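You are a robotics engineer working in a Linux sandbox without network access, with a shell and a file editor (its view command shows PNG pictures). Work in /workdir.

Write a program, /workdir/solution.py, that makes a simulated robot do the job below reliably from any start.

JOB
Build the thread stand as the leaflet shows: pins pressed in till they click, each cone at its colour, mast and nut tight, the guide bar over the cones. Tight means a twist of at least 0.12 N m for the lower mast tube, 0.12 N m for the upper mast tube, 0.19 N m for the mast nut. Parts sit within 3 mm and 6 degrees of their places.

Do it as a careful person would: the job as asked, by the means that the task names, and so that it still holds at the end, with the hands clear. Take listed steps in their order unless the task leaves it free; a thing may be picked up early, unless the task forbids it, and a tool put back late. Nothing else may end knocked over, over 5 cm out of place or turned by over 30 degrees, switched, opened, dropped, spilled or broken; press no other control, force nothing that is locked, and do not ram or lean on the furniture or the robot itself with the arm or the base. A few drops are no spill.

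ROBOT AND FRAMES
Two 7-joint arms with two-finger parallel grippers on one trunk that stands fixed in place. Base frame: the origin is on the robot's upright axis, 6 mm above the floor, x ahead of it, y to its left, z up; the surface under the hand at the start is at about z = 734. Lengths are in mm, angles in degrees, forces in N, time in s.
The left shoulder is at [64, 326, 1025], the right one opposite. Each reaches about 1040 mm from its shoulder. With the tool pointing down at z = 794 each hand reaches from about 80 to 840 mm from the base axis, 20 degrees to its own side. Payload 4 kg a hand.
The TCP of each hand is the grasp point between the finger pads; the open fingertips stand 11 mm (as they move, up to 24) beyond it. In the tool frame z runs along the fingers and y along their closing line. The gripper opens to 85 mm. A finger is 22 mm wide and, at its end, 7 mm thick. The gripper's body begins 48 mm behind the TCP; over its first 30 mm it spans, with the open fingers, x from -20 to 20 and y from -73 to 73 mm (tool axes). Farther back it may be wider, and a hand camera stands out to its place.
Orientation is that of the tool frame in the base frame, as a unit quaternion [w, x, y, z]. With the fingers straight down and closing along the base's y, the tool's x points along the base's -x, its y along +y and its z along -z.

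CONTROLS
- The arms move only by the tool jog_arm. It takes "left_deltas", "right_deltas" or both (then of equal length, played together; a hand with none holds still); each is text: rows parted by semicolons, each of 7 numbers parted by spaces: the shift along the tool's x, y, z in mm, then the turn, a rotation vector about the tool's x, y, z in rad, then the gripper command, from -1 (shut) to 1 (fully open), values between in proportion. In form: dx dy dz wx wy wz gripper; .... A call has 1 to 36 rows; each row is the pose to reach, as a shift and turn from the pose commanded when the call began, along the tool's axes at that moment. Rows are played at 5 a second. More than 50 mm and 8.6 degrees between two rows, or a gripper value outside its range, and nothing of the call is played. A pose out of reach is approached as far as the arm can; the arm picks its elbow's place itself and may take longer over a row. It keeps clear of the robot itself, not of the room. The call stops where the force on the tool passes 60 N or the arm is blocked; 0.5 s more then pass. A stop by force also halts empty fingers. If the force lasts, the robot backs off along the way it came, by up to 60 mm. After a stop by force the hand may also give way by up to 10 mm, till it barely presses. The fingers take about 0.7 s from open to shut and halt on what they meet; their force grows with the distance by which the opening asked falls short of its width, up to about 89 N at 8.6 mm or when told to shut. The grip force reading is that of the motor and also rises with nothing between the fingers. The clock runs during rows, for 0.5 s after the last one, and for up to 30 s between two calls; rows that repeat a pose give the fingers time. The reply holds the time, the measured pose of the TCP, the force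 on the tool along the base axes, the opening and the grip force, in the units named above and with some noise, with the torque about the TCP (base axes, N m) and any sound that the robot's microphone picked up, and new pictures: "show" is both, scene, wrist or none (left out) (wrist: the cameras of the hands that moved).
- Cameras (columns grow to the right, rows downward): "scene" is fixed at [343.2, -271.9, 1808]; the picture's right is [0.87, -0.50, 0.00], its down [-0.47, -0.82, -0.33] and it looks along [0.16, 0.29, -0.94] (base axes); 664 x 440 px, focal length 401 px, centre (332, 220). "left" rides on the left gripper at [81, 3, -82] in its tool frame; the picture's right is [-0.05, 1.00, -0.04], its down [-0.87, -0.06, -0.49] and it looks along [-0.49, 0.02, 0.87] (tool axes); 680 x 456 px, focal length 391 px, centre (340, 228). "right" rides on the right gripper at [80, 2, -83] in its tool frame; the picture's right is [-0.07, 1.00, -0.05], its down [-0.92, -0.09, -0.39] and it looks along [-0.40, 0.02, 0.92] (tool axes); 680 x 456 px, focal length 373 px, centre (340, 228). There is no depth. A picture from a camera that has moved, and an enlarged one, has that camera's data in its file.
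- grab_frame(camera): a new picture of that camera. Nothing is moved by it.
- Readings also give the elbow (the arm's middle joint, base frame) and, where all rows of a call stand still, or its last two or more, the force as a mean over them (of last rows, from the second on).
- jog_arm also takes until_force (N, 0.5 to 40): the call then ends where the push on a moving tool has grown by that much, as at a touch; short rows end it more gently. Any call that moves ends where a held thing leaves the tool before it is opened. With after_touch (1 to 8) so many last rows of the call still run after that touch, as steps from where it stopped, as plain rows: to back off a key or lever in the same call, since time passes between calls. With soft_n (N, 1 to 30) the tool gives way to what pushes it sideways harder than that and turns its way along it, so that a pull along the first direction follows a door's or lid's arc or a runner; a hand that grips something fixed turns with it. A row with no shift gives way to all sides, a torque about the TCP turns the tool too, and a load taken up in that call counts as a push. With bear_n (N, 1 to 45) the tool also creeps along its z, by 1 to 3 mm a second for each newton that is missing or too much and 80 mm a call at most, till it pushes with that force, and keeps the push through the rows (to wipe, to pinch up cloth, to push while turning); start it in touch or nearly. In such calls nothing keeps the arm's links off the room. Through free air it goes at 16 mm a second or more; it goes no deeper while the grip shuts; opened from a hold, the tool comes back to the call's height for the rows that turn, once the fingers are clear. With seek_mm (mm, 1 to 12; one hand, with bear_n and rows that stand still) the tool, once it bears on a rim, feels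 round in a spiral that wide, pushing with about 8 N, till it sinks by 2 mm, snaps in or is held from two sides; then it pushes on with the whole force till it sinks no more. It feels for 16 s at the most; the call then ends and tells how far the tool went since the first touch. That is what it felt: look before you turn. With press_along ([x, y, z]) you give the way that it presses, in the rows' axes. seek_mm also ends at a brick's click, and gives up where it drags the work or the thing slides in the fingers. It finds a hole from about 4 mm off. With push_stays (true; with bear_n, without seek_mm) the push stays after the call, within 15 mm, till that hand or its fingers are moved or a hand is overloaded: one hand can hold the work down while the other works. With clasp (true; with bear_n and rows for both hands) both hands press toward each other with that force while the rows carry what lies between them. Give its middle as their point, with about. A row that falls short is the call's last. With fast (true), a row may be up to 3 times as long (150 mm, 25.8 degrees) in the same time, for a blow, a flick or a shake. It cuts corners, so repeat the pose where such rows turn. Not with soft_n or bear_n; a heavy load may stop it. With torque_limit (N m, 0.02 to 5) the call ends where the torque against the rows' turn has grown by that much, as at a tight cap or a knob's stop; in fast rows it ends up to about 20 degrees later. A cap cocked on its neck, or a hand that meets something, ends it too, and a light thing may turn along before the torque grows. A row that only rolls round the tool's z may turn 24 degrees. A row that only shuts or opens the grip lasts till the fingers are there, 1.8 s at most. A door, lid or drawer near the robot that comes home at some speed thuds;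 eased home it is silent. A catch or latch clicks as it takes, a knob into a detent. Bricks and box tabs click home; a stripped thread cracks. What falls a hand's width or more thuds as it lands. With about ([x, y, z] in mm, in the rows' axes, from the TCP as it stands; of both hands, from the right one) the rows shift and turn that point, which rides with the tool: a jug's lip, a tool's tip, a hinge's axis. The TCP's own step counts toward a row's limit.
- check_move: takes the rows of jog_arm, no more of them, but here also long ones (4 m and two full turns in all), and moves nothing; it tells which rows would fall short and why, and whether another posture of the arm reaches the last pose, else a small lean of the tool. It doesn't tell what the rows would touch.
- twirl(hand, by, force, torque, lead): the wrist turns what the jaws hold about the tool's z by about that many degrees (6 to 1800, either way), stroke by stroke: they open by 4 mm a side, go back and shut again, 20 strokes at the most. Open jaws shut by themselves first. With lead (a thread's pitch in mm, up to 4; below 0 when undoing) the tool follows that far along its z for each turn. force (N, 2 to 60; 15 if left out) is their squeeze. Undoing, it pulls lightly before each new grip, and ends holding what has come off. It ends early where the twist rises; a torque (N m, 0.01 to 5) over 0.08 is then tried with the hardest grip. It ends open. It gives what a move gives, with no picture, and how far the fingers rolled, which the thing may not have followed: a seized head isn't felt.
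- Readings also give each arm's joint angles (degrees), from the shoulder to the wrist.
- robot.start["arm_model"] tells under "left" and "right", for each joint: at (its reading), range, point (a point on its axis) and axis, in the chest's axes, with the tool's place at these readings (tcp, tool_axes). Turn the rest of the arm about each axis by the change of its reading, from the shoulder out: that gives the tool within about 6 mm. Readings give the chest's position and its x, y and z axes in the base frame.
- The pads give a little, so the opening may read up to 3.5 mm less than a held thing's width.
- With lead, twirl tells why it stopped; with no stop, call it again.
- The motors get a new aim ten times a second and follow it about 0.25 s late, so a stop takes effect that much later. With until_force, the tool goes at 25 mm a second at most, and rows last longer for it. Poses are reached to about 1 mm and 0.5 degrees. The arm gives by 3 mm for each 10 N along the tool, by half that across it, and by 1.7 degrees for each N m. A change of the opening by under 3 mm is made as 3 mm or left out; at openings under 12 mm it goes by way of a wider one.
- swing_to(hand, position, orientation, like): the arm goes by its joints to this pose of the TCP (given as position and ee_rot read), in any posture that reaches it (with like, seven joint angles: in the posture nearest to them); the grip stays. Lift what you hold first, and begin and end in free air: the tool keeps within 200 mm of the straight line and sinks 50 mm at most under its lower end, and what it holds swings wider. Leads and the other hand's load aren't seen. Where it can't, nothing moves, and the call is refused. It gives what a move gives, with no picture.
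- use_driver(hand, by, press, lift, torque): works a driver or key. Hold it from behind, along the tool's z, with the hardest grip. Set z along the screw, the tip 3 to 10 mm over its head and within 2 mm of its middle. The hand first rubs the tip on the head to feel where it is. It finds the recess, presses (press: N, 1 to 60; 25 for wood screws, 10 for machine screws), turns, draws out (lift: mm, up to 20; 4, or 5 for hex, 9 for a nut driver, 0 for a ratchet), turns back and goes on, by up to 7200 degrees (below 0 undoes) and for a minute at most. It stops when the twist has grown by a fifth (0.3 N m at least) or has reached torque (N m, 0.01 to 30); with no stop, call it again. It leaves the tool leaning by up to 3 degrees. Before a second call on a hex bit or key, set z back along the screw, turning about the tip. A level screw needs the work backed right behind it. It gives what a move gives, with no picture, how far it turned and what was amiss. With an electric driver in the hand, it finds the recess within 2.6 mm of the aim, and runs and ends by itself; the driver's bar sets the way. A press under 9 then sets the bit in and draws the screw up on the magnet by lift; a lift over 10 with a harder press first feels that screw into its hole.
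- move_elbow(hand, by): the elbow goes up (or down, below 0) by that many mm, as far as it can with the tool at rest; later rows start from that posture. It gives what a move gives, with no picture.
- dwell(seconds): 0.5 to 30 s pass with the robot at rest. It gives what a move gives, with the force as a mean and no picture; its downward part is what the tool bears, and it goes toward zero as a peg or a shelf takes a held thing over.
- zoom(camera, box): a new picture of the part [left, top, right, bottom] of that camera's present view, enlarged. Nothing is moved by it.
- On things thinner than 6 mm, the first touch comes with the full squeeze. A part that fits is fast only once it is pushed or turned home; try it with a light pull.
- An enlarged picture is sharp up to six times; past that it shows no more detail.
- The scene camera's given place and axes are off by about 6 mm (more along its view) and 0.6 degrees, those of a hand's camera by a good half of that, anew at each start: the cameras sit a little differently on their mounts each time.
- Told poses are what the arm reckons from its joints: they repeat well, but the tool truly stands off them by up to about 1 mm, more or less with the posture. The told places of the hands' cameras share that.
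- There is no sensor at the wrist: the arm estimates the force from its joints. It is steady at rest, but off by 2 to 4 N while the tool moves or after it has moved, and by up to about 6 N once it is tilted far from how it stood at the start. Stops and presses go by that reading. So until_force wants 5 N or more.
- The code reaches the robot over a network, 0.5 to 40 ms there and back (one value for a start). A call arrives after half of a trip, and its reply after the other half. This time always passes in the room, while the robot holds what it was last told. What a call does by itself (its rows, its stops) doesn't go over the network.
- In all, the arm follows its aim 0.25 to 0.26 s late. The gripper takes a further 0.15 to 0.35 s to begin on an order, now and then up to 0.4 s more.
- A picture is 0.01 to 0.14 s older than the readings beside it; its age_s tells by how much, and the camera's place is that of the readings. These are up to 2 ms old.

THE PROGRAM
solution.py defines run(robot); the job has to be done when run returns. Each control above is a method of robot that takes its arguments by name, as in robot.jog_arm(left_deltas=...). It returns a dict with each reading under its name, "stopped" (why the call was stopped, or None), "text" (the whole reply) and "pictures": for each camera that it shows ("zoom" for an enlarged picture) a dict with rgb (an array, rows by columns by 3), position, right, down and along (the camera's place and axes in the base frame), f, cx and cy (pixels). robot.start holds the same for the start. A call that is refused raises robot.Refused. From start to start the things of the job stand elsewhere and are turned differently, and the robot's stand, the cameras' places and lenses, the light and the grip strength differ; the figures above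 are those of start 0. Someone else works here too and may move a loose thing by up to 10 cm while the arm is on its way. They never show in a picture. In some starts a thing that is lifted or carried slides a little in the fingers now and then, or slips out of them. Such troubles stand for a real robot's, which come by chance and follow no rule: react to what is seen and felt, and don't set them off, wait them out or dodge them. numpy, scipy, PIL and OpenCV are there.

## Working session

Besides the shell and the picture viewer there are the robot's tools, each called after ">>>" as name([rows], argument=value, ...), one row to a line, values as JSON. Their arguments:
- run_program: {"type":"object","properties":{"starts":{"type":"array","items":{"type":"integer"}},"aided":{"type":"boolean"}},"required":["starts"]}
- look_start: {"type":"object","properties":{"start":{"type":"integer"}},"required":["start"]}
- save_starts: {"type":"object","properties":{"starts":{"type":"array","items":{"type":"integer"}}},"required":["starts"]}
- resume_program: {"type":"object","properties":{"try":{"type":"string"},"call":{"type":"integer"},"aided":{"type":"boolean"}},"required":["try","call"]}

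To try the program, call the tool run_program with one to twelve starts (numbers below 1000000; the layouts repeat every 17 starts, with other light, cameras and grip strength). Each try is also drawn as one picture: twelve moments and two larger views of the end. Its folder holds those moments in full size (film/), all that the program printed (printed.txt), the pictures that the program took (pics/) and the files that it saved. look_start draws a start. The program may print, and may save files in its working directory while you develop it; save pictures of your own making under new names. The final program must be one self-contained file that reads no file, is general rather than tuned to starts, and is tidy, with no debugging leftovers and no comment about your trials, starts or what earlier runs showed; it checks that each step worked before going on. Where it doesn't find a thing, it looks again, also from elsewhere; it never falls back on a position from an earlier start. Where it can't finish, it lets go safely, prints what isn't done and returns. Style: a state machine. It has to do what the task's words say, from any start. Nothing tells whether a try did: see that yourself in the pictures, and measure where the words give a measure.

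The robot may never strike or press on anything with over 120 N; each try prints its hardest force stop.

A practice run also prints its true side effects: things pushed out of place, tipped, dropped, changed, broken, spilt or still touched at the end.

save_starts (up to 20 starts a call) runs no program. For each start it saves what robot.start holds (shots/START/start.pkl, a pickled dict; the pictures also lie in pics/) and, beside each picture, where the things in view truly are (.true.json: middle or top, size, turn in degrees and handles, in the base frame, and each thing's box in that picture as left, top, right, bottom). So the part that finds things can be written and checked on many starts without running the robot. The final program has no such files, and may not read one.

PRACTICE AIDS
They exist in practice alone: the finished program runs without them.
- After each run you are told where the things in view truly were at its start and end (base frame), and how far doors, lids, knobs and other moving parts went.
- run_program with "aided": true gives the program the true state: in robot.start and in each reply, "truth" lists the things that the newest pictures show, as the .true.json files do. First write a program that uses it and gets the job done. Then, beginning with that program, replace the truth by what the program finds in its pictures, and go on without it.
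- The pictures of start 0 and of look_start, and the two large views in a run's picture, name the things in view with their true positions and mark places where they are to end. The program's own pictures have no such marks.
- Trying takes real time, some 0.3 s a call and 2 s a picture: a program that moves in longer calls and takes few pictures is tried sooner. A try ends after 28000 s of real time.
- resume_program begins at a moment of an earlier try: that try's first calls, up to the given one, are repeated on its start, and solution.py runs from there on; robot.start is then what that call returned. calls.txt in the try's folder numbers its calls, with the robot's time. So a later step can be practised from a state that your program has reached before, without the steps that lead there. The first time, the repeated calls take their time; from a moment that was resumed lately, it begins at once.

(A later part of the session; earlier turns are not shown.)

```bash
cd /workdir && cat src/50_bench.py
```

```text
# ------------------------------------------------------------------- bench

# Scores from which a part counts as seen.
CLEAR, SURE, GOOD, FAIR, LIKELY, DIM, FAINT = 0.55, 0.42, 0.35, 0.3, 0.24, 0.2, 0.16
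CONES_STEP, BAR_STEP = 5, 7


class Step:
    """A part to mount, and its seat in the base's frame.

    On its way down, the part meets what it goes onto at the height mouth over the seat, and
    rests at the height play till it is pressed home, or turned home with at least the twist."""

    def __init__(self, number, shape, seat, onto=None, play=0.0, twist=None):
        self.number, self.shape, self.seat = number, shape, Pose(seat)
        self.onto, self.play, self.twist = onto, play, twist
        self.mouth = onto.seat.p[2] + onto.shape.length - seat[2] if onto else 10.1
        self.begun = self.screwed = self.buried = self.done = False
        self.tries = 0


class Kit:
    """The parts of the stand, and the leaflet's steps."""

    def __init__(self, size, colours):
        self.size, self.base, self.bar = size, Base(size), Bar(size)
        self.cones = [Lathe(f"{colour} cone", CONE, colour, size, (50, 70), (58, 73), (32, 55))
                      for colour in colours]
        shaft = (68, 94), (50, 80), (32, 62), (18, 48)
        self.upper = Lathe("upper mast tube", UPPER, "brass", size, *shaft)
        self.lower = Lathe("lower mast tube", LOWER, "steel", size, *shaft)
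        self.holder = Lathe("cone holder", HOLDER, "black", size, (6.5, 17))
        self.pin = Lathe("pin", PIN, "steel", size, (14.5, 46), (44, 70), (54, 72), (30, 60))
        self.nut = Lathe("mast nut", NUT, "black", size, (3, 11.5))
        self.shapes = [*self.cones, self.upper, self.lower, self.holder, self.bar, self.pin, self.nut]
        holes, stud, up = self.base.holes, self.base.stud, UP * size
        pins = [Step(2, self.pin, hole - 10.1 * up, play=7) for hole in holes]
        lower = Step(3, self.lower, stud + 0.5 * up, play=5, twist=0.12)
        holders = [Step(4, self.holder, pin.seat.p + 13.1 * up, pin) for pin in pins]
        cones = [Step(CONES_STEP, cone, pin.seat.p + 17 * up, pin) for cone, pin in zip(self.cones, pins)]
        upper = Step(6, self.upper, stud + 97.3 * up, lower, play=5, twist=0.12)
        bar = Step(BAR_STEP, self.bar, stud + 194 * up, upper)
        nut = Step(8, self.nut, stud + 211 * up, upper, play=8.5, twist=0.19)
        self.steps = [*pins, lower, *holders, *cones, upper, bar, nut]


class Bench:
    """What is known of the table and of the things on it."""

    def __init__(self):
        self.kit = self.base = None
        self.loose, self.suspects, self.doubted = [], [], []
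        self.leaflet = self.clutter = np.zeros((0, 3))
        self.bare = self.first_roughness = None

    @property
    def table(self):
        return self.base.pose.p[2] - BASE_HEIGHT * self.kit.size if self.base else 740.0

    def mounted(self, base=None):
        return [Part(step.shape, (base or self.base.pose) * step.seat)
                for step in self.kit.steps if step.done]

    def seat(self, step):
        return self.base.pose * step.seat

    def on_seat(self, part, step):
        """Whether a part has gone onto its place, even if it is not yet home."""
        error = self.seat(step).inverse() * part.pose
        return norm(error.p[:2]) < 3 and -5 < error.p[2] < step.play + 3 and error.tilt < 7

    def parts(self, without=None):
        return [part for part in self.loose + self.mounted()
                if without is None or norm(part.middle - without.middle) > 0.1]

    def beside(self, part):
        return [other for other in self.parts() if not other.overlaps(part)]

    def due(self):
        """The steps that come next in the leaflet."""
        steps = [step for step in self.kit.steps if not step.done]
        return [step for step in steps if step.number == steps[0].number]

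    def urgency(self, step, parts=None):
        """2 if a loose part for the step is on its seat, 1 if one is in the way near the base."""
        def near(part):
            return (abs(self.base.pose.local(part.skin)[:, :2]) < self.base.shape.half + 15).all(1).any()

        return max((2 if self.on_seat(part, step) else int(near(part))
                    for part in parts or self.loose if part.shape is step.shape), default=0)

    def buried(self):
        """The step whose part lies out of reach among the cones, or None."""
        return next((step for step in self.kit.steps if step.buried and self.urgency(step) == 1), None)

    def missing(self, shape):
        wanted = sum(step.shape is shape for step in self.kit.steps)
        return wanted - sum(part.shape is shape for part in self.parts())

    def obstacles(self, without=None):
        """Points on everything, and under the guide bar, where a hand could not rise."""
        parts = [self.base, *self.parts(without)] if self.base else []
        under = [part.skin - UP * depth for part in parts if isinstance(part.shape, Bar)
                 for depth in np.arange(30, part.middle[2] - self.table - 60, 30)]
        return np.vstack([self.leaflet, *under, *(part.skin for part in parts)])

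    def hazards(self):
        """The obstacles, and wherever the top of the mast may be: turned, or moved with a lost base."""
        tops = [self.seat(step).at(step.shape.skin[::9] @ turn(UP * angle))
                for step in self.kit.steps if step.number > CONES_STEP and step.begun
                for angle in range(0, 360, 15)] if self.kit else []
        if tops and not self.base.score:
            tops.append(sheet(self.seat(self.kit.steps[-1]).p + UP * 20, 200, 200, 20))
        return np.vstack([self.obstacles(), *tops])

    def map_table(self, views):
        """Notes where the table is bare, and where the boards have pegs, racks or rims."""
        search = Search(views)
        if self.first_roughness is None:
            self.first_roughness = self.roughness(search)
        cells = WORK_AREA.points(np.argwhere(np.ones(WORK_AREA.shape))).reshape(*WORK_AREA.shape, 3)
        under_base = (abs(self.base.pose.local(cells)[..., :2]) < self.base.shape.half + 19).all(2)
        plain = (search.share("plain", self.table + 3) > 0.5) | under_base
        patches, _ = ndimage.label(ndimage.binary_opening(plain, iterations=4))
        self.bare = ndimage.binary_closing(patches == np.median(patches[under_base]))
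        rough = cells[(search.share("plain", self.table + 15) < 0.5) & ~self.bare]
        known = cKDTree(np.vstack([part.skin[:, :2] for part in [self.base, *self.parts()]]))
        self.clutter = rough[known.query(rough[:, :2])[0] > 5] + UP * (self.table + 21)

    def roughness(self, search):
        return np.array([search.share("rough", self.table + height) for height in (5, 13, 21)])

    def changed(self, search):
        """The cells near which something has come to lie since the table was first seen."""
        now = self.roughness(search)
        news = ((now > 0.7) * (now - self.first_roughness)).clip(0).mean(0)
        return ndimage.maximum_filter(ndimage.gaussian_filter(news, 1.5), 31) > 0.25

    def stances(self, shape):
        """The poses of a shape that is put on the table upright, and on its side."""
        return [shape.rest(tilt, 0, self.table) for tilt in (shape.standing_tilt, shape.lying_tilt)]

    def rests(self, shape, manner):
        """The poses in which a shape may stand, lean, lie, or be wedged between other things."""
        levels = table, board, higher = self.table + np.array([0, 1.1, 2.1]) * BOARD_HEIGHT
        if shape is self.kit.bar and manner == "wedged":
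            return [shape.rest(tilt, way, level, slope) for tilt, way, level, slope in itertools.product(
                range(-78, 90, 20), range(0, 360, 5), (table, higher, higher + 91), range(-42, 43, 6))]
        if shape is self.kit.bar:
            stances = {"stands": [(2, board + 1)], "leans": [(2, table)], "lies": [(2, higher), (90, table)]}
            return [shape.rest(tilt, way, level) for tilt, level in stances[manner] for way in range(0, 360, 3)]
        squat = shape.length < 2 * shape.radius
        if manner == "stands":
            stances = [(0, level) for level in levels]
        elif manner == "leans":
            stances = [] if shape.slim else [(20, table), *((180, level) for level in levels if squat)]
        elif manner == "lies":
            stances = [(shape.lying_tilt, level) for level in levels]
            stances += [(shape.lying_tilt + propped, table) for propped in (-16, 12)]
        elif shape.slim:
            stances = itertools.product(range(10, 180, 10), (table, board, self.base.pose.p[2] - 1))
        else:
            stances = itertools.product(range(18, 180, 18), table + np.arange(0, 20 + shape.length, 6))
        step = 20 if squat or manner == "wedged" and not shape.slim else 8
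        return [shape.rest(tilt, way, level) for tilt, level in stances
                for way in np.arange(0, 360, step / (np.sin(np.radians(tilt)) + 1e-9) ** 0.5)]

    def ground(self, points):
        """The height of the base, or else of the table, under points."""
        over_base = (abs(self.base.pose.local(points)[..., :2]) < self.base.shape.half - 2).all(-1)
        return np.where(over_base, self.base.pose.p[2], self.table)

    def possible(self, part):
        """Whether a part is neither sunk into its ground nor a drawing on the leaflet.

        Past the table's edge, its hub or collar may hang lower."""
        skin = part.skin
        past_edge = self.bare is not None and WORK_AREA.read(self.bare, skin) == 0
        return ((self.ground(skin) - skin[:, 2] < 2.5 + 4 * past_edge).all()
                and (norm(self.leaflet - part.middle) > 5 + part.shape.girth).all())

    def fit_freely(self, shape, pose, views):
        """The fit near a pose. The nut's faces look much alike, so it is tried either way up."""
        poses = [pose]
        if shape is self.kit.nut:
            poses.append(reversed_pose(shape, pose).shifted(pose.axis * shape.z[2]))
        parts = [fit(Part(shape, pose), views, (2, 3, 2, 1.5, 1, 1), (2, 2, 2), (2, 2, 2),
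                     screens=self.parts()) for pose in poses]
        part = max(parts, key=lambda part: part.score * (1 - 0.05 * part.pose.axis[2]))
        part.score *= self.possible(part)
        return faced(part, views)

    def fit_lying(self, shape, pose, views):
        """The fits of a round part that lies flat near a pose, with its foot at either end.

        They are favoured, since a part is more often flat than propped."""
        middle = pose.at(shape.middle)
        ground = float(self.ground(middle))
        levels = {ground, max(ground, self.table + BOARD_HEIGHT)}
        for level, way in itertools.product(levels, azimuth(pose.axis) + np.array([0, 180])):
            rest = shape.rest(shape.lying_tilt, way, level).shifted(middle * [1, 1, 0])
            rest = Search(views).polish(shape, rest, flat=True)
            part = fit(Part(shape, rest), views, (2, 1.5, 1, 1), (2, 2, 0.05), (0.05, 0.05, 2),
                       screens=self.parts())
            part.score *= 1.2 * self.possible(part)
            yield part

    def check_base(self, views, *screens):
        """Tells whether the pictures show the base about where it was, and follows it."""
        base = fit(self.base, views, (6, 4, 2, 1, 1), (2, 2, 0), (0, 0, 2), screens=[*screens, *self.parts()])
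        LOG('base', base.score, base.pose.p)
        if base.score > SURE:
            self.base = base
        return self.base is base

    def track_base(self, views, score=SURE):
        """Follows the base where it has turned about its stud, and tells by what angle."""
        def turned(angle):
            start = pose.turned(turn(UP * angle), pose.at(shape.stud))
            return fit(Part(shape, start), views, (6, 4, 2, 1.5, 1.2), (3, 3, 0), (0, 0, 3),
                       screens=self.loose + self.mounted(start))

        shape, pose = self.base.shape, self.base.pose
        base = likeliest(map(turned, range(-12, 13, 4)))
        if base.score < SURE:
            base = likeliest(map(turned, range(0, 360, 4)))
        LOG('track', base.score, azimuth(pose.R.T @ base.pose.R[:, 0]), base.pose.at(shape.stud)-pose.at(shape.stud)); SHOW(views, [base])
        if base.score < score:
            raise self.base_lost()
        self.base = base
        return azimuth(pose.R.T @ base.pose.R[:, 0])

    def base_lost(self):
        """Notes that the base has to be looked for."""
        self.base.score = 0
        return Setback("the base is not where it was")

    def check_parts(self, views, parts):
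        """Forgets those of the loose parts that the pictures don't show where they were."""
        for part in [part for part in parts if sum(view.sees(part) for view in views) > 1]:
            seen = fit(part, views, (3, 2, 1, 1), (1, 1, 1), (1, 1, 1), screens=self.beside(part))
            if seen.score < 0.6 * part.score:
                self.loose.remove(part)
            elif part.pose.tilt < 30:
                part.pose = plumbed(seen)

    def examine(self, views, suspect):
        """The best fit of a suspect in enlarged pictures of it: as it is, reversed or standing."""
        shape, pose = suspect.shape, suspect.pose
        fits = [fit(suspect, views, (4, 3, 2, 1.5, 1, 1), (2, 2, 2), (2, 2, 2), screens=self.beside(suspect))]
        fits[0].score *= self.possible(fits[0])
        if shape is self.kit.nut or pose.tilt > 60 and shape is not self.kit.bar:
            standing = [Search(views).polish(shape, rest.shifted(suspect.middle * [1, 1, 0]))
                        for rest in self.rests(shape, "stands") if not shape.slim]
            others = [reversed_pose(shape, pose), *standing]
            fits += [self.fit_freely(shape, other, views) for other in others]
            fits += self.fit_lying(shape, pose, views)
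        LOG('INSPECT', shape.name, suspect.middle, suspect.score, '->', likeliest(fits).score, likeliest(fits).middle-suspect.middle, round(likeliest(fits).pose.tilt), len(views)); SHOW(views, [likeliest(fits)])
        return faced(likeliest(fits), views)

    def find_parts(self, views, around=None, anywhere=False):
        """Looks for the parts that are missing: on their seats, standing, leaning or lying.

        What is only faintly seen is noted as a suspect."""
        kit, search, candidates = self.kit, Search(views), []
        lost = {step.shape for step in self.due() if step.tries and self.missing(step.shape)}
        for step, shape in itertools.product(self.due(), lost):
            for height in np.arange(step.play / 2, min(step.mouth, 24), 5):
                part = Part(shape, self.seat(step).shifted(UP * height))
                candidates.append(fit(part, views, (3, 2, 1, 1), (1, 1, 3), (2, 2, 4),
                                      screens=self.beside(part)))
        self.accept(candidates)
        area = ~WORK_AREA.near(self.leaflet[self.leaflet[:, 2] > self.table + 25], 9)
        near = WORK_AREA.near([self.base.middle if around is None else around], 220)
        area &= around is None or near
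        changed = area & (anywhere or self.changed(search))
        areas = {"stands": area, "leans": changed, "lies": changed, "wedged": changed & near}
        for manner, shape in itertools.product(areas, kit.shapes):
            rods = [part for part in self.shortlist(candidates, FAIR)
                    if part.shape is shape and shape.slim and part.pose.tilt < 5]
            if self.missing(shape) <= len(rods) * anywhere or manner == "wedged" and shape not in lost:
                continue
            allowed = areas[manner] & ~WORK_AREA.near([part.middle for part in self.parts()], 10)
            cap = [("pale", UP * 81 * kit.size)] * (manner in ("lies", "wedged") and shape in kit.cones)
            poses = search.guesses(shape, self.rests(shape, manner), self.missing(shape) + 4,
                                   shape.spots + cap, allowed)
            if manner == "lies" and shape is not kit.bar:
                candidates += [part for pose in poses for part in self.fit_lying(shape, pose, views)]
                poses += [reversed_pose(shape, pose) for pose in poses]
            if manner != "stands":
                poses = [search.polish(shape, pose) for pose in poses]
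            candidates += [self.fit_freely(shape, pose, views) for pose in poses]
            LOG(manner, shape.name, [(c.middle.round().tolist(), round(c.pose.tilt), round(float(c.score), 2)) for c in sorted(candidates,key=lambda c:-c.score) if c.shape is shape][:2]) if poses and not anywhere else 0
            self.accept([part for part in candidates if part.shape is shape])
        self.suspects = self.shortlist(candidates, FAINT)

    def shortlist(self, candidates, score):
        """The best few of the candidates for each missing part, without those that are doubted."""
        parts = []
        for part in sorted(candidates, key=lambda part: -part.score):
            alike = [other for other in parts + self.doubted if other.shape is part.shape]
            enough = sum(other.shape is part.shape for other in parts) > self.missing(part.shape) + 1
            if part.score > score and self.has_room(part) and not (enough or any(map(part.overlaps, alike))):
                parts.append(part)
        return parts

    def has_room(self, part):
        """Whether such a part is missing, and would not be in the place of another one."""
        kit, poles = self.kit, self.due()
        if part.shape in kit.cones:
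            poles += [step for step in kit.steps if step.shape is kit.lower]
        threaded = any(norm(self.seat(step).local(part.middle)[:2]) < 8 for step in poles)
        others = [other for other in self.parts() if other.shape is part.shape or not threaded]
        return (self.missing(part.shape)
                and not any(part.overlaps(other) or other.buries(part) for other in others))

    def accept(self, candidates, score=SURE):
        """Takes the best of the candidates for the parts that are missing."""
        for part in sorted(candidates, key=lambda part: -part.score):
            if part.score > score and self.has_room(part):
                part.pose = plumbed(part)
                self.loose.append(part)

    def find_base(self, views):
        """Looks for the base plate. The first time, it tells the kit's size and order of colours."""
        def poses():
            if self.base:
                yield self.base.pose
            levels = self.table + (np.zeros(1) if self.kit else np.arange(-24, 25, 8))
            rests = [shape.rest(0, way, level) for level in levels for way in range(0, 360, 2)]
            for label, colour in itertools.product(shape.labels[[0, 3]], ("red", "blue", "green")):
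                yield from search.guesses(shape, rests, 2, [(colour, label)] + shape.spots)

        search, shape = Search(views), self.kit.base if self.kit else Base(1)
        for pose in poses():
            base = fit(Part(shape, pose), views, (8, 5, 3, 2, 1, 1), (6, 6, 6), (0, 0, 2),
                       0 if self.kit else 0.03, screens=self.mounted(pose) if self.kit else ())
            if base.score > 0.5:
                self.kit = self.kit or Kit(base.size, read_labels(views, base))
                self.base, base.shape, base.size = base, self.kit.base, 1.0
                return
        raise Setback("the base is not found")


def plumbed(part):
    """A part's pose; quite upright if it is round and stands nearly so."""
    stands = part.pose.tilt < 3 and isinstance(part.shape, Lathe)
    return Pose(part.middle - part.shape.middle) if stands else part.pose


def reversed_pose(shape, pose):
    return pose.turned(turn(180 * pose.R[:, 0]), pose.at(shape.middle))


def faced(part, views):
    """The part; if it is the guide bar, turned so that its top is the face that shows the brass rings."""
    if not isinstance(part.shape, Bar):
        return part
    eyelets, vote = part.shape.eyelets, 0
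    spots = part.pose.at(eyelets[:, None] + np.outer([-3.6, 3.6, -9, 9], [1, 0, 0]))
    for view in views:
        blue = sample(view.smooth[..., 2], view.project(spots))
        rings, beam = blue[:, :2].mean(1), blue[:, 2:].mean(1).clip(1)
        sights = part.pose.local(view.camera.p) - eyelets
        detail = view.f * unit(sights)[:, 2] / norm(sights) * view.shows(spots).all(1)
        vote += detail**3 @ (0.81 - rings / beam).clip(-0.3, 0.15)
    if vote < 0:
        part.pose = part.pose.turned(turn(180 * part.pose.R[:, 1]), part.middle)
    return part


def read_labels(views, base):
    """The colours of the base's labels, in the order of its holes."""
    labels = base.pose.at(base.shape.labels * base.size)
    votes = {colour: sum(sample(view.paints[colour], view.project(labels)[None])[0] for view in views)
             for colour in COLOURS}
    return max(itertools.permutations(COLOURS),
               key=lambda order: sum(int(votes[colour][k]) for k, colour in enumerate(order)))


def find_leaflet(points, table):
    """Points all over the leaflet, a card folded like a tent, from the features printed on it."""
    points = points[(abs(points - [800, 0, table + 190]) < [500, 800, 160]).all(1)]
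    if len(points) < 30:
        raise Setback("the leaflet is not found")
    a, b, c = points[np.random.default_rng(0).integers(len(points), size=(3, 200))]
    normals = np.cross(b - a, c - a)
    near = abs(dot(points - a[:, None], unit(normals)[:, None])) < 4
    points = points[near[np.argmax(near.sum(1) * (norm(normals) > 1))]]
    normal = np.linalg.svd(points - points.mean(0), full_matrices=False)[2][2]
    along = unit(np.cross(UP, normal))
    face = Pose(points.mean(0), np.c_[along, np.cross(normal, along), normal])
    low, high = np.sort(face.local(points), 0)[[2, -3]]
    front = face.at(sheet((low + high) / 2, *((high - low)[:2] / 2 + 40), 12))
    ridge, back = front[np.argmax(front[:, 2])], np.cross(UP, along)
    return np.vstack([front, front - 2 * np.outer((front - ridge) @ back, back)])
```

```bash
cd /workdir && cat src/35_finding.py; cat dev/mc.py; cat dev/two.sh; cat /tmp/t.py; diff -rq src dev/src_ctx9a
```

```text
class Part:
    """A shape at a pose, and how well the pictures bear that out (0 to 1).

    Support counts all of its edges alike; the score stresses those across its length."""

    def __init__(self, shape, pose):
        self.shape, self.pose, self.size = shape, pose, 1.0
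        self.support = self.score = 0.0

    def nudge(self, change, axes):
        turned = self.pose.turned(turn(axes @ change[3:6]), self.middle)
        self.pose, self.size = turned.shifted(axes @ change[:3]), self.size + change[6]

    @property
    def middle(self):
        return self.pose.at(self.shape.middle)

    @property
    def skin(self):
        return self.pose.at(self.shape.skin)

    @property
    def extent(self):
        return norm(self.shape.skin - self.shape.middle).max()

    def hides(self, points, eye):
        """Which of the points are in line with this part, as seen from the eye."""
        if not isinstance(self.shape, Lathe):
            return np.zeros(len(points), bool)
        points, rays = self.pose.local(points), unit(eye - points) @ self.pose.R
        ends = np.sort(([0.1, self.shape.length - 0.1] - points[:, 2:]) / (rays[:, 2:] + 1e-9))
        nearest = -dot(points[:, :2], rays[:, :2]) / (dot(rays[:, :2], rays[:, :2]) + 1e-9)
        ways = np.clip(nearest, *ends.T)
        passed = points + ways[:, None] * rays
        return norm(passed[:, :2]) < self.shape.radius_at(passed[:, 2]) + 1.5

    def buries(self, other):
        """Whether a good piece of the other part would be inside this one."""
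        points = self.pose.local(other.skin)
        return (isinstance(self.shape, Lathe)
                and np.mean(norm(points[:, :2]) < self.shape.radius_at(points[:, 2]) - 3) > 0.08)

    def overlaps(self, other):
        a, b = (part.pose.at(part.shape.core) for part in (self, other))
        return norm(a[:, None] - b).min() < self.shape.girth + other.shape.girth


class Misfit:
    """How far the edges in a picture lie from those of a part, in units of the reach."""

    def __init__(self, view, part, reach, screens=()):
        self.points, pixels, normals, lengths = view.trace(part, screens)
        mm = view.camera.local(self.points)[:, 2].clip(5) / view.f
        span = max(1.0, reach / np.median(mm))
        offsets, agree = view.probe(pixels, normals, span)
        self.table = np.c_[offsets / span, agree, lengths * view.shows(self.points)]
        pull = np.c_[normals, -dot(normals, pixels - view.centre) / view.f] @ view.camera.R.T
        self.pull = pull / (mm * span)[:, None]

    def effects(self, about, axes):
        """How its edges move with a shift, a turn in degrees, and a growth of the part."""
        arms = self.points - about
        twists = np.radians(np.cross(arms, self.pull))
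        return np.c_[self.pull @ axes, twists @ axes, dot(arms, self.pull)]


def settle(table, effects, moved):
    """The step that best removes the misfit, and how well each edge then fits."""
    misses, agree, lengths = table.T
    step = np.zeros_like(moved)
    for _ in range(8):
        weighted = effects.T * (agree * lengths / (1 + 3 * (misses - effects @ step) ** 2) ** 2)
        step = np.linalg.solve(weighted @ effects + np.eye(len(step)), weighted @ misses - moved)
    return step, agree * np.exp(-(misses - effects @ step) ** 2)


def fit(part, views, reaches, shift, twist=(0, 0, 0), growth=0.0, axes=np.eye(3), screens=()):
    """A copy of the part, moved till its edges lie on those in the pictures.

    It looks for edges within each of the reaches (mm) in turn. Shift and twist (along and
    about the axes) and growth tell how far off the part is likely to be."""
    part = Part(part.shape, part.pose)
    spread, moved = np.r_[shift, twist, growth], np.zeros(7)
    views = [view for view in views if view.sees(part)]
    for reach in reaches if views else ():
        misfits = [Misfit(view, part, reach, screens) for view in views]
        effects = np.vstack([m.effects(part.middle, axes) for m in misfits]) * spread
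        table = np.vstack([m.table for m in misfits])
        step, support = settle(table, effects, moved)
        across = (unit(np.vstack([m.pull for m in misfits])) @ part.pose.R @ part.shape.long_way) ** 2
        lengths = table[:, 2:] * np.c_[np.ones_like(across), across]
        shares = support @ lengths / (lengths.sum(0) + [30, 5])
        part.support, part.score = shares[0], np.sqrt(shares.prod())
        part.nudge(step * spread, axes)
        moved += step
    return part


def likeliest(parts):
    return max(parts, key=lambda part: part.score)


def refine_calibration(arms, views, parts):
    """Improves the errors of the cameras and the joints with the edges of parts that are found."""
    spread = np.r_[np.tile([1, 1, 2, 0.15, 0.15, 0.15, 0], 2), np.full(14, 0.06),
                   np.tile([2, 2, 2, 1, 1, 1, 0.005], len(parts))]
    moved = np.zeros_like(spread)
    for reach in (3, 2, 1.5, 1, 1):
        tables, effects = [], []
        for (k, part), view in itertools.product(enumerate(parts), views):
            if view.sees(part):
                misfit, side = Misfit(view, part, reach), arms.index(view.arm)
                block = np.zeros((len(misfit.points), 4 + len(parts), 7))
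                block[:, side] = -misfit.effects(view.camera.p, view.camera.R)
                for joint, (point, axis) in enumerate(view.hinges):
                    block[:, 2 + side, joint] = -misfit.effects(point, np.eye(3))[:, 3:6] @ axis
                block[:, 4 + k] = misfit.effects(part.middle, np.eye(3))
                tables.append(misfit.table)
                effects.append(block.reshape(len(block), -1) * spread)
        step, _ = settle(np.vstack(tables), np.vstack(effects), moved)
        moved += step
        changes = (step * spread).reshape(-1, 7)
        for side, arm in enumerate(arms):
            arm.lens_error += changes[side, :6]
            arm.joint_error += changes[2 + side]
        for part, change in zip(parts, changes[4:]):
            part.nudge(change, np.eye(3))
        for view in views:
            view.place_camera()


class Grid:
    """Square cells that cover a rectangle of the table."""

    def __init__(self, corner, far_corner, step=2.0):
        self.corner, self.step = np.array(corner, float), step
        self.shape = tuple(((far_corner - self.corner) / step).astype(int).tolist())

    def points(self, cells):
        return np.pad(self.corner + self.step * cells, ((0, 0), (0, 1)))

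    def near(self, points, distance):
        """The cells that lie within a distance of any of the points."""
        cells = np.zeros(self.shape, np.uint8)
        for point in points:
            row, column = np.rint((point[:2] - self.corner) / self.step).astype(int).tolist()
            cv2.circle(cells, (column, row), round(distance / self.step), 1, -1)
        return cells > 0

    def read(self, image, points):
        """An image's values at points; 0 outside of it."""
        cells = np.rint((points[..., :2] - self.corner) / self.step).astype(int)
        within = np.clip(cells, 0, np.subtract(self.shape, 1))
        return image[within[..., 0], within[..., 1]] * (within == cells).all(-1)


WORK_AREA = Grid((250, -850), (930, 750))


class Search:
    """Looks for shapes at every cell of the work area, in several pictures at once."""

    def __init__(self, views):
        self.views, self.grid, self.shares = views, WORK_AREA, {}

    def share(self, paint, level):
        """Which share of the pictures shows this paint at each cell of a level."""
        if (paint, level) not in self.shares:
            seen, painted = np.zeros((2, *self.grid.shape), np.uint8)
            for view in self.views:
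                seen += view.from_above(view.open, self.grid, level)
                painted += view.from_above(view.paints[paint], self.grid, level)
            self.shares[paint, level] = painted / np.maximum(seen, 1.5, dtype=np.float32)
        return self.shares[paint, level]

    def match(self, shape, rest, places):
        """How well the pictures' edges follow a shape's, at places near each other."""
        centre = places.mean(0)
        support, total = np.zeros((2, len(places)))
        for view in self.views:
            if not view.shows(rest.at(shape.middle) + places[::9]).any():
                continue
            points, _, normals, lengths = view.trace(Part(shape, rest.shifted(centre)))
            marks = np.searchsorted(np.cumsum(lengths), (np.arange(40) + 0.5) / 40 * lengths.sum())
            rays = (view.camera.local(points[marks]).astype(np.float32)
                    + ((places - centre) @ view.camera.R).astype(np.float32)[:, None])
            lens = np.c_[[view.f, 0, 0], [0, view.f, 0], [*view.centre, 1], np.zeros(3)]
            pixels = cv2.perspectiveTransform(rays, lens)
            grain = sample(view.grain, pixels).reshape(len(places), -1)
            support += grain @ doubled(normals[marks]).ravel().astype(np.float32) * lengths.sum() / 40
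            total += sample(view.open, pixels).sum(1) * lengths.sum() / 40
        return support / (total + 0.4 * total.max() + 1)

    def polish(self, shape, pose, flat=False):
        """The pose near the given one in which the shape matches best; if flat, on the same level."""
        shifts = np.mgrid[-4.5:5:1.5, -4.5:5:1.5, -7.5:8:2.5].reshape(3, -1).T
        if flat:
            shifts = np.mgrid[-12:13:1.0, -3:4:1.0, 0:1].reshape(3, -1).T @ turn(-UP * azimuth(pose.axis))
        dice, best = np.random.default_rng(0), -1
        for spread in (0, 0, *np.geomspace(9, 1, 16 if flat else 50)):
            trial = pose.turned(turn(dice.normal(0, spread, 3) * (UP if flat else 1)), pose.at(shape.middle))
            scores = self.match(shape, trial, shifts)
            if scores.max() > best:
                best, pose = scores.max(), trial.shifted(shifts[scores.argmax()])
        return pose

    def guesses(self, shape, rests, count, spots, allowed=None):
        """The likeliest poses of a shape that rests in one of the given ways."""
        best, choice = np.zeros(self.grid.shape), np.zeros(self.grid.shape, int)
        for index, rest in enumerate(rests):
            cells = None
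            for paint, spot in spots or shape.spots:
                spot = rest.at(spot)
                share = self.share(paint, 4 * round(spot[2] / 4))
                if cells is None:
                    cells = np.argwhere(share > 0.45) - np.rint(spot[:2] / self.grid.step).astype(int)
                    cells = cells[((cells >= 0) & (cells < self.grid.shape)).all(1)]
                cells = cells[self.grid.read(share, self.grid.points(cells) + spot) > 0.45]
            if allowed is not None:
                cells = cells[allowed[tuple(cells.T)]]
            tiles = cells // 40 @ [1, 1000]
            for tile in np.unique(tiles):
                near = cells[tiles == tile]
                scores = self.match(shape, rest, self.grid.points(near))
                better = scores > best[tuple(near.T)]
                best[tuple(near[better].T)], choice[tuple(near[better].T)] = scores[better], index
        peaks = np.argwhere((best == ndimage.maximum_filter(best, 9)) & (best > 0.08))
        peaks = peaks[np.argsort(-best[tuple(peaks.T)])[:40 * count if shape.slim else count]]
        poses = [rests[choice[tuple(cell)]].shifted(place)
                 for cell, place in zip(peaks, self.grid.points(peaks))]
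        return sorted(poses, key=lambda pose: -self.distinct(shape, pose))[:count] if shape.slim else poses

    def distinct(self, shape, pose):
        """How much better a rod matches than it would farther along, as on a board's long rim."""
        here, *beyond = self.match(shape, pose, np.outer([0, -1, 1], pose.axis * shape.length))
        return here - max(0, *beyond) * (pose.tilt > 30)

# Monte Carlo of fallen parts through the planner: mc.py shard seconds [shape words]
exec(open('/workdir/dev/p1.py').read())
rng=np.random.default_rng(int(sys.argv[1])); T0=time.time(); stat=collections.defaultdict(list); names=sys.argv[3:]
S=[s for s in sorted(SETS) if s not in(2,18)]
def case(seed):
    rng=np.random.default_rng(seed); s=S[rng.integers(len(S))]; A,B,P=bench(s)
    if s in(27,28,31): B.base.pose=B.base.pose.shifted(P.drag()[1])
    K=B.kit; num=rng.choice([2,2,3,4,4,5,5,6,7,8]); c=[x for x in K.steps if x.number==num]; st=c[rng.integers(len(c))]
    if names and not any(st.shape.name.endswith(n) for n in names): return
    for x in K.steps:
        if x is st: break
        x.done=True; B.loose.remove([q for q in B.loose if q.shape is x.shape][0])
    part=[q for q in B.loose if q.shape is st.shape][0]; sh=st.shape; tree=cKDTree(np.vstack([B.leaflet]+[q.skin for q in B.parts(part)]))
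    for _ in range(500):
        xy=np.r_[B.seat(st).p[:2]+rng.normal(0,55,2),0]
        tilt=rng.choice([3.7,176.3]) if sh is K.bar else sh.lying_tilt if sh.slim else rng.choice([0,90,180]) if sh is K.nut else rng.choice([0,sh.lying_tilt,sh.lying_tilt,sh.lying_tilt])
        on=(abs(B.base.pose.local(xy)[:2])<K.base.half).all()
        if sh is K.bar and on: lev=B.base.pose.p[2]+93*K.size
        else: lev=B.base.pose.p[2] if on else B.table+(0 if WORK_AREA.read(B.bare,xy) else 8.7)
        part.pose=sh.rest(tilt,rng.uniform(0,360),lev).shifted(xy)
        if not on and (abs(B.base.pose.local(part.skin)[:,:2])<K.base.half).all(1).any(): continue
        if sh is not K.bar and any(map(part.overlaps,B.parts(part))): continue
        if cKDTree(B.leaflet[:,:2]).query(part.middle[:2])[0]<10: continue
        if tree.query(part.skin)[0].min()>2 or (sh is K.bar and on): break
    return s,A,B,P,st,part,on
if __name__=='__main__' and 'mc' in sys.argv[0]:
  seed=int(sys.argv[1])
  while time.time()-T0<float(sys.argv[2]):
    seed+=2; c=case(seed)
    if not c: continue
    s,A,B,P,st,part,on=c; t=time.time(); o=f'seed {seed} L{s} {st.shape.name} on={on} loc={B.base.pose.local(part.middle).round()} tilt {part.pose.tilt:.0f} az {wrap(azimuth(part.pose.axis)-azimuth(B.base.pose.R[:,0])):.0f} reach {min(norm((part.middle-a.shoulder)[:2]) for a in A):.0f}:'; ok=False
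    for k in range(4):
        gs=P.grasps(part); g=P.transfer(gs,B.seat(st))
        if g: o+=f' seat {g.cost:.1f}'; ok=True; break
        g,stage=P.way_round(part,B.seat(st))
        if not g: o+=f' FAIL grasps={len(gs)}'; break
        o+=f" stage@{stage.tilt:.0f} {g.cost:.1f} {g.rough}"; part.pose=stage
    stat[st.shape.name.split()[-1]].append((ok,k,time.time()-t))
    if not ok or names: print(o,'%.0fs'%(time.time()-t),flush=True)
  for k,v in stat.items(): v=np.array(v,float); print(k,len(v),'ok %.2f stages %.2f t %.1f max %.0f'%(*v.mean(0),v[:,2].max()))
#!/bin/sh
# two.sh script args: both shards
s=$1; shift
timeout 560 python3 $s 0 "$@" > /tmp/s0.txt 2>&1 &
timeout 560 python3 $s 1 "$@" > /tmp/s1.txt 2>&1; wait; cat /tmp/s0.txt /tmp/s1.txt
import sys; sys.argv=['x','0','1']
exec(open('/workdir/dev/mc.py').read())
s,A,B,P,st,part,on=case(9); sh=part.shape
gs=P.grasps(part); up,flat=B.stances(sh)
def d(g,p): q=p.pose.inverse()*g.pose; return g.arm.side[0],round(float(g.cost),1),round(180-g.pose.tilt),q.at(UP*24).round().tolist(),q.axis.round(2).tolist()
for g in gs:
    if 180-g.pose.tilt>28 and abs((part.pose.inverse()*g.pose).axis[0])<.1: print(d(g,part))
for stage in itertools.islice(P.stages(part,flat),12):
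    g=P.transfer(gs,stage.pose); G=P.grasps(stage); o=P.transfer(G,up.shifted(stage.middle*[1,1,0]))
    print(stage.middle.round(),round(azimuth(stage.pose.R[:,0])),g and round(g.cost,1),len(G),sorted({round(180-x.pose.tilt) for x in G}),o and round(o.cost,1))
Files src/20_shapes.py and dev/src_ctx9a/20_shapes.py differ
Files src/50_bench.py and dev/src_ctx9a/50_bench.py differ
Files src/60_planning.py and dev/src_ctx9a/60_planning.py differ
Files src/70_builder.py and dev/src_ctx9a/70_builder.py differ
```

```bash
cd /workdir && cat src/40_arm.py && cat dev/p1.py && cat dev/build.sh
```

```text
# -------------------------------------------------------------------- arms

# The arm's links, the farthest that its wrist gets from its shoulder, and the widest grip.
UPPER_ARM, FOREARM, WRIST, STRETCH, OPEN = 420.8, 314.4, 309.6, 722.0, 85.0
# The slope toward the shoulder at which a press goes straight down.
INWARD = 0.22
# The threads' pitch, the turn of one stroke, and the twist that tells that a part is down on its seat.
PITCH, STROKE, SEATED = 1.25, 180.0, 0.14


class Setback(Exception):
    """A step did not work and has to be tried anew."""


def tool_axes(yaw, lean=(0, 0, 0)):
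    """The tool pointing down, its camera toward yaw, then leant by a turn."""
    return turn(lean) @ turn(np.multiply.outer(yaw, UP)) @ np.diag([1.0, -1.0, -1.0])


class Arm:
    """One arm with its hand and camera: what it reads, what it holds, and how it moves."""

    def __init__(self, robot, side):
        self.robot, self.side = robot, side
        self.sign = 1 if side == "left" else -1
        self.model = robot.start["arm_model"][side]
        self.chest = Pose(robot.start["chest position"], np.transpose(robot.start["chest axes"]))
        self.shoulder = self.chest.at([*self.model["point"][0][:2], 0])
        self.lens_error, self.joint_error, self.clicked = np.zeros(6), np.zeros(7), False
        self.opening, self.load, self.watched = OPEN, None, None
        self.read(robot.start)
        picture = robot.start["pictures"][side]
        self.lens = self.pose.inverse() * camera_pose(picture)
        self.focal, self.middle = picture["f"], np.array([picture["cx"], picture["cy"]])

    def read(self, reply):
        """Takes in the readings and the sounds of a reply."""
        def reading(name):
            return np.array(reply[f"{self.side}_{name}"], float)

        R = Rotation.from_quat(np.roll(reading("ee_rot"), -1)).as_matrix()
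        self.told, self.twist = Pose(reading("position"), R), reading("moment")[2]
        self.width, self.joints = float(reading("width")), reading("joint angles")
        self.load = None if "left the tool" in str(reply.get("stopped")) else self.load
        self.clicked |= any(sound in str(reply.get("heard")) for sound in ("snap", "click"))
        self.hinges, link = [], self.chest
        for point, axis, angle in zip(self.model["point"], self.model["axis"],
                                      self.joints - self.model["at"]):
            self.hinges.append((link.at(point), link.R @ axis))
            link = link * Pose().turned(turn(angle * unit(axis)), np.array(point))
        self.pose = self.trued(self.told, self.hinges)
        return reply

    @property
    def held(self):
        """The load where it now is."""
        return Part(self.load.shape, self.pose * self.load.pose)

    @property
    def twisted(self):
        """Whether the hand is empty and the shoulder has flipped over, which narrows its reach."""
        return self.joints[1] < -20 and abs(self.joints[2]) > 80 and not self.load

    @property
    def roll_ahead(self):
        """How far the hand can still turn a screw in without coming near the wrist's limit."""
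        return self.posture(self.pose.p, self.pose.R)[2] + 100

    def trued(self, pose, hinges):
        """A pose that the arm has told, rid of the errors of its joints' readings."""
        for (point, axis), error in zip(hinges, self.joint_error):
            pose = pose.turned(turn(axis * error), point)
        return pose

    def posture(self, p, R):
        """Stretch of the arm, bend and roll of its wrist, with the elbow up."""
        span = p - WRIST * R[..., 2] - self.shoulder
        stretch = norm(span)
        cosine = (FOREARM**2 + stretch**2 - UPPER_ARM**2) / (2 * FOREARM * stretch)
        rise = (np.arcsin(span[..., 2] / stretch) - np.arccos(np.clip(cosine, -1, 1)))[..., None]
        forearm = heading(azimuth(span)) * np.cos(rise) + UP * np.sin(rise)
        roll = np.degrees(np.arctan2(dot(forearm, R[..., 1]), dot(forearm, R[..., 0])))
        return stretch, angle_between(forearm, R[..., 2]), roll

    def strain(self, p, R):
        """0 for an easy pose of the tool, 1 at the limits of the joints."""
        stretch, bend, roll = self.posture(p, R)
        return np.max([(stretch - 660) / (STRETCH - 660), (320 - stretch) / 50, (bend - 98) / 16,
                       (30 - bend) / 18, (abs(roll) - 120) / 42, 0 * roll], axis=0)

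    def course(self, stops, step=48.0, angle=8.2):
        """Poses, a row apart, that lead through the stops and ease into each."""
        def bearing(p, axis):
            return azimuth(p - WRIST * axis - self.shoulder)

        def coordinates(pose):
            lean = Rotation.from_matrix(swing(-UP, pose.axis)).as_rotvec(degrees=True)
            spin = azimuth(turn(-lean) @ pose.R[:, 0]) - bearing(pose.p, pose.axis)
            roll = self.posture(pose.p, pose.R)[2]
            if np.allclose(pose.R, self.pose.R, atol=0.15) and norm(pose.p - self.pose.p) < 350:
                roll = -self.sign * self.joints[6]
            return np.r_[pose.p, lean, roll + wrap(spin - roll)]

        def pose_at(c):
            return Pose(c[:3], tool_axes(c[6] + bearing(c[:3], turn(c[3:6]) @ -UP), c[3:6]))

        poses = []
        for a, b in itertools.pairwise(map(coordinates, stops)):
            pieces = [p.inverse() * q for p, q in itertools.pairwise(map(pose_at, np.linspace(a, b, 11)))]
            rows = 10 * max(max(norm(piece.p) / step, piece.angle / angle) for piece in pieces)
            if rows > 1e-3:
                speeds = np.r_[0.6, np.ones(int(np.ceil(max(rows - 1.35, 0)))), 0.6, 0.15]
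                poses += map(pose_at, a + np.outer(np.cumsum(speeds) / speeds.sum(), b - a))
        return poses + stops[-1:]

    def deltas(self, poses):
        """The rows of jog_arm that lead through the poses."""
        rows, twist = [], np.zeros(3)
        for pose in poses:
            step = self.pose.inverse() * pose
            short = Rotation.from_matrix(step.R).as_rotvec()
            twist = min(short, short - 2 * np.pi * unit(short), key=lambda way: norm(way - twist))
            rows.append(" ".join(f"{v:.5f}" for v in (*step.p, *twist, 2 * self.opening / OPEN - 1)))
        return {f"{self.side}_deltas": ";".join(rows)}

    def jog(self, poses, **options):
        return self.read(self.robot.jog_arm(**self.deltas(poses), **options))

    def move(self, *stops, step=48.0, brisk=False):
        """Goes through the stops, and checks that it gets there."""
        poses = self.course([self.pose, *stops], step, 16.0 if brisk else 8.2)
        while poses:
            count = 1
            while count < min(36, len(poses)) and (self.pose.inverse() * poses[count]).angle < 160:
                count += 1
            stopped, end = self.jog(poses[:count], fast=brisk)["stopped"], poses[count - 1]
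            if not stopped and 4 < norm(self.pose.p - end.p) < 40:
                stopped = self.jog(self.course([self.pose, end]))["stopped"]
            if stopped or norm(self.pose.p - end.p) > 10:
                raise Setback(f"the {self.side} arm {stopped or 'fell short'}")
            poses = poses[count:]

    def can_follow(self, poses):
        some = poses[::-(len(poses) // 36 + 1)][::-1]
        return "every row is in reach" in self.robot.check_move(**self.deltas(some))["text"]

    def feel(self, pose):
        """Goes slowly toward a pose. Tells whether something has stopped it."""
        stopped = self.jog(self.course([self.pose, pose], 3.5)[:36], until_force=8)["stopped"]
        if stopped and "force" not in stopped:
            raise Setback(f"the {self.side} arm {stopped}")
        return bool(stopped)

    def bear(self, force, rows, inward=0.0, **options):
        """Presses down. Aiming inward offsets the outward thrust of an arm under load."""
        way = unit(-UP + inward * heading(azimuth(self.shoulder - self.pose.p))) @ self.pose.R
        stopped = self.jog([self.pose] * rows, bear_n=force, press_along=way.tolist(), **options)["stopped"]
        if re.search("limit|left the tool", str(stopped)):
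            raise Setback(f"the {self.side} arm {stopped}")

    def grip(self, opening):
        self.opening = min(opening, OPEN)
        self.jog([self.pose])

    def spin(self, angle):
        """Spins a part down its thread. Tells how far it went, and whether it was felt to seat."""
        reply = self.robot.twirl(hand=self.side, by=float(angle), force=30, torque=SEATED, lead=PITCH)
        self.read(reply)
        LOG('twirl', reply.get('fingers rolled'), reply.get('strokes'), reply['stopped'], self.pose.p, self.joints[[2,6]])
        self.opening, stopped = self.width, reply["stopped"]
        if stopped and not re.search("torque asked for|too hard", stopped):
            raise Setback(f"the {self.side} arm {stopped}")
        return abs(reply.get("fingers rolled", 0)), bool(stopped)

    def wrench(self, angle, limit):
        """Turns slowly about the tool's axis. Tells whether the twist has grown by the limit."""
        poses = [self.pose * Pose(R=turn(UP * part)) for part in np.linspace(0, angle, 9)[1:]]
        return bool(self.jog(poses, torque_limit=float(limit))["stopped"])

    def unfold(self, pose):
        """Goes to a pose in free air by the joints, and ends with the elbow up."""
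        _, bend, roll = self.posture(pose.p, pose.R)
        like = [-self.sign * azimuth(pose.p - WRIST * pose.axis - self.shoulder),
                25, 0, 75, 0, bend, -self.sign * roll]
        self.read(self.robot.swing_to(
            hand=self.side, position=pose.p.tolist(), like=[float(a) for a in like],
            orientation=np.roll(Rotation.from_matrix(pose.R).as_quat(), 1).tolist()))

    def viewpoint(self, target, yaw, slant, distance):
        """The tool's pose from which its camera looks at a point."""
        pitch = angle_between(self.lens.axis, UP)
        R = tool_axes(yaw, heading(yaw + 90.0) * (slant - pitch))
        return Pose(target - R @ self.lens.at(UP * distance), R)

    def snap(self, target=None, extent=None):
        """A picture of the hand's camera; with an extent, enlarged to that many mm round a target."""
        if extent:
            ray = (self.pose * self.lens).local(target)
            half = self.middle * max(extent * self.focal / ray[2] / self.middle[1], 1 / 6)
            if half[0] < 0.85 * self.middle[0]:
                spot = np.clip(self.middle + self.focal * ray[:2] / ray[2], half, 2 * self.middle - half)
                box = np.r_[spot - half, spot + half].astype(int).tolist()
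                return View(self, self.robot.zoom(camera=self.side, box=box)["pictures"]["zoom"])
        return View(self, self.robot.grab_frame(camera=self.side)["pictures"][self.side])
exec(open('/workdir/dev/data.py').read())
def bench(s):
    L=pickle.load(open(SETS[s],'rb')); rb=Fake(); rb.start=unpack(L[0][2]); A=[Arm(rb,k) for k in('left','right')]
    d=pickle.load(open(f'/workdir/dev/bench{s}.pkl','rb')); B=Bench(); B.kit=K=Kit(d['base'][2],COLOURS); B.base=Part(K.base,Pose(*d['base'][:2]))
    B.loose=[Part([x for x in K.shapes if x.name==n][0],Pose(p,R)) for n,p,R in d['loose']]; B.bare=ndimage.binary_closing(d['bare'],iterations=3); B.leaflet=d['leaflet']
    for q in B.loose:
        if q.pose.tilt<3 and q.shape is not K.bar: q.pose=Pose(q.middle-q.shape.middle)
    return A,B,Planner(B,A)
if __name__=='__main__' and 'p1' in sys.argv[0]:
  sel=[int(a) for a in sys.argv[2:]] or [s for s in sorted(SETS) if s not in(2,18)]
  for s in sel[int(sys.argv[1])::2]:
    A,B,P=bench(s); o=f'{s}:'; t=time.time()
    if s in(27,28): B.base.pose=B.base.pose.shifted([-50,20,0])
    while any(not x.done for x in B.kit.steps):
        st=min((x for x in B.kit.steps if not x.done),key=lambda x:(x.number,-norm((B.base.pose*x.seat).p-A[x.number==5].shoulder)))
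        goal=B.base.pose*st.seat; parts=[q for q in B.loose if q.shape is st.shape]
        g=P.transfer(P.all_grasps(parts),goal); direct=bool(g)
        if not g:
            try: g,goal=P.way_round(parts[0],goal)
            except Setback: o+=f' {st.shape.name} FAIL'; st.done=True; B.loose.remove(parts[0]); continue
        ld=Part(st.shape,g.pose.inverse()*g.part.pose); ob=B.obstacles(g.part); c,pl=P.placing(g.arm,ld,g.width,goal,ob,g.pose)
        bx=hand_boxes(g.width+LEEWAY)
        o+=f' {st.shape.name.replace("cone h","h").replace("mast n","n")[:2]}{g.arm.side[0].upper()}{g.cost:.1f}'+(f'({180-g.pose.tilt:.0f},{180-pl.tilt:.0f};{gaps(g.pose.local(ob),bx).min():.0f},{gaps(pl.local(ob),bx).min():.0f})' if g.cost>1 else '')+('' if direct else f'>STAGE{goal.p.round()}@{goal.tilt:.0f}')
        if direct: st.done=True; B.loose.remove(g.part)
        else: g.part.pose=goal
    print(o,'%.0fs'%(time.time()-t),flush=True)
#!/bin/sh
# build.sh dev|final
cd /workdir
if [ "$1" = final ]; then cat src/*.py | grep -v -E '^\s*(LOG|SHOW)\(' > solution.py; else cat src/*.py dev/rec.py > solution.py; echo "_INJECT={$2}" >> solution.py; fi
python3 -c "import ast;ast.parse(open('solution.py').read())"; wc -l solution.py
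```

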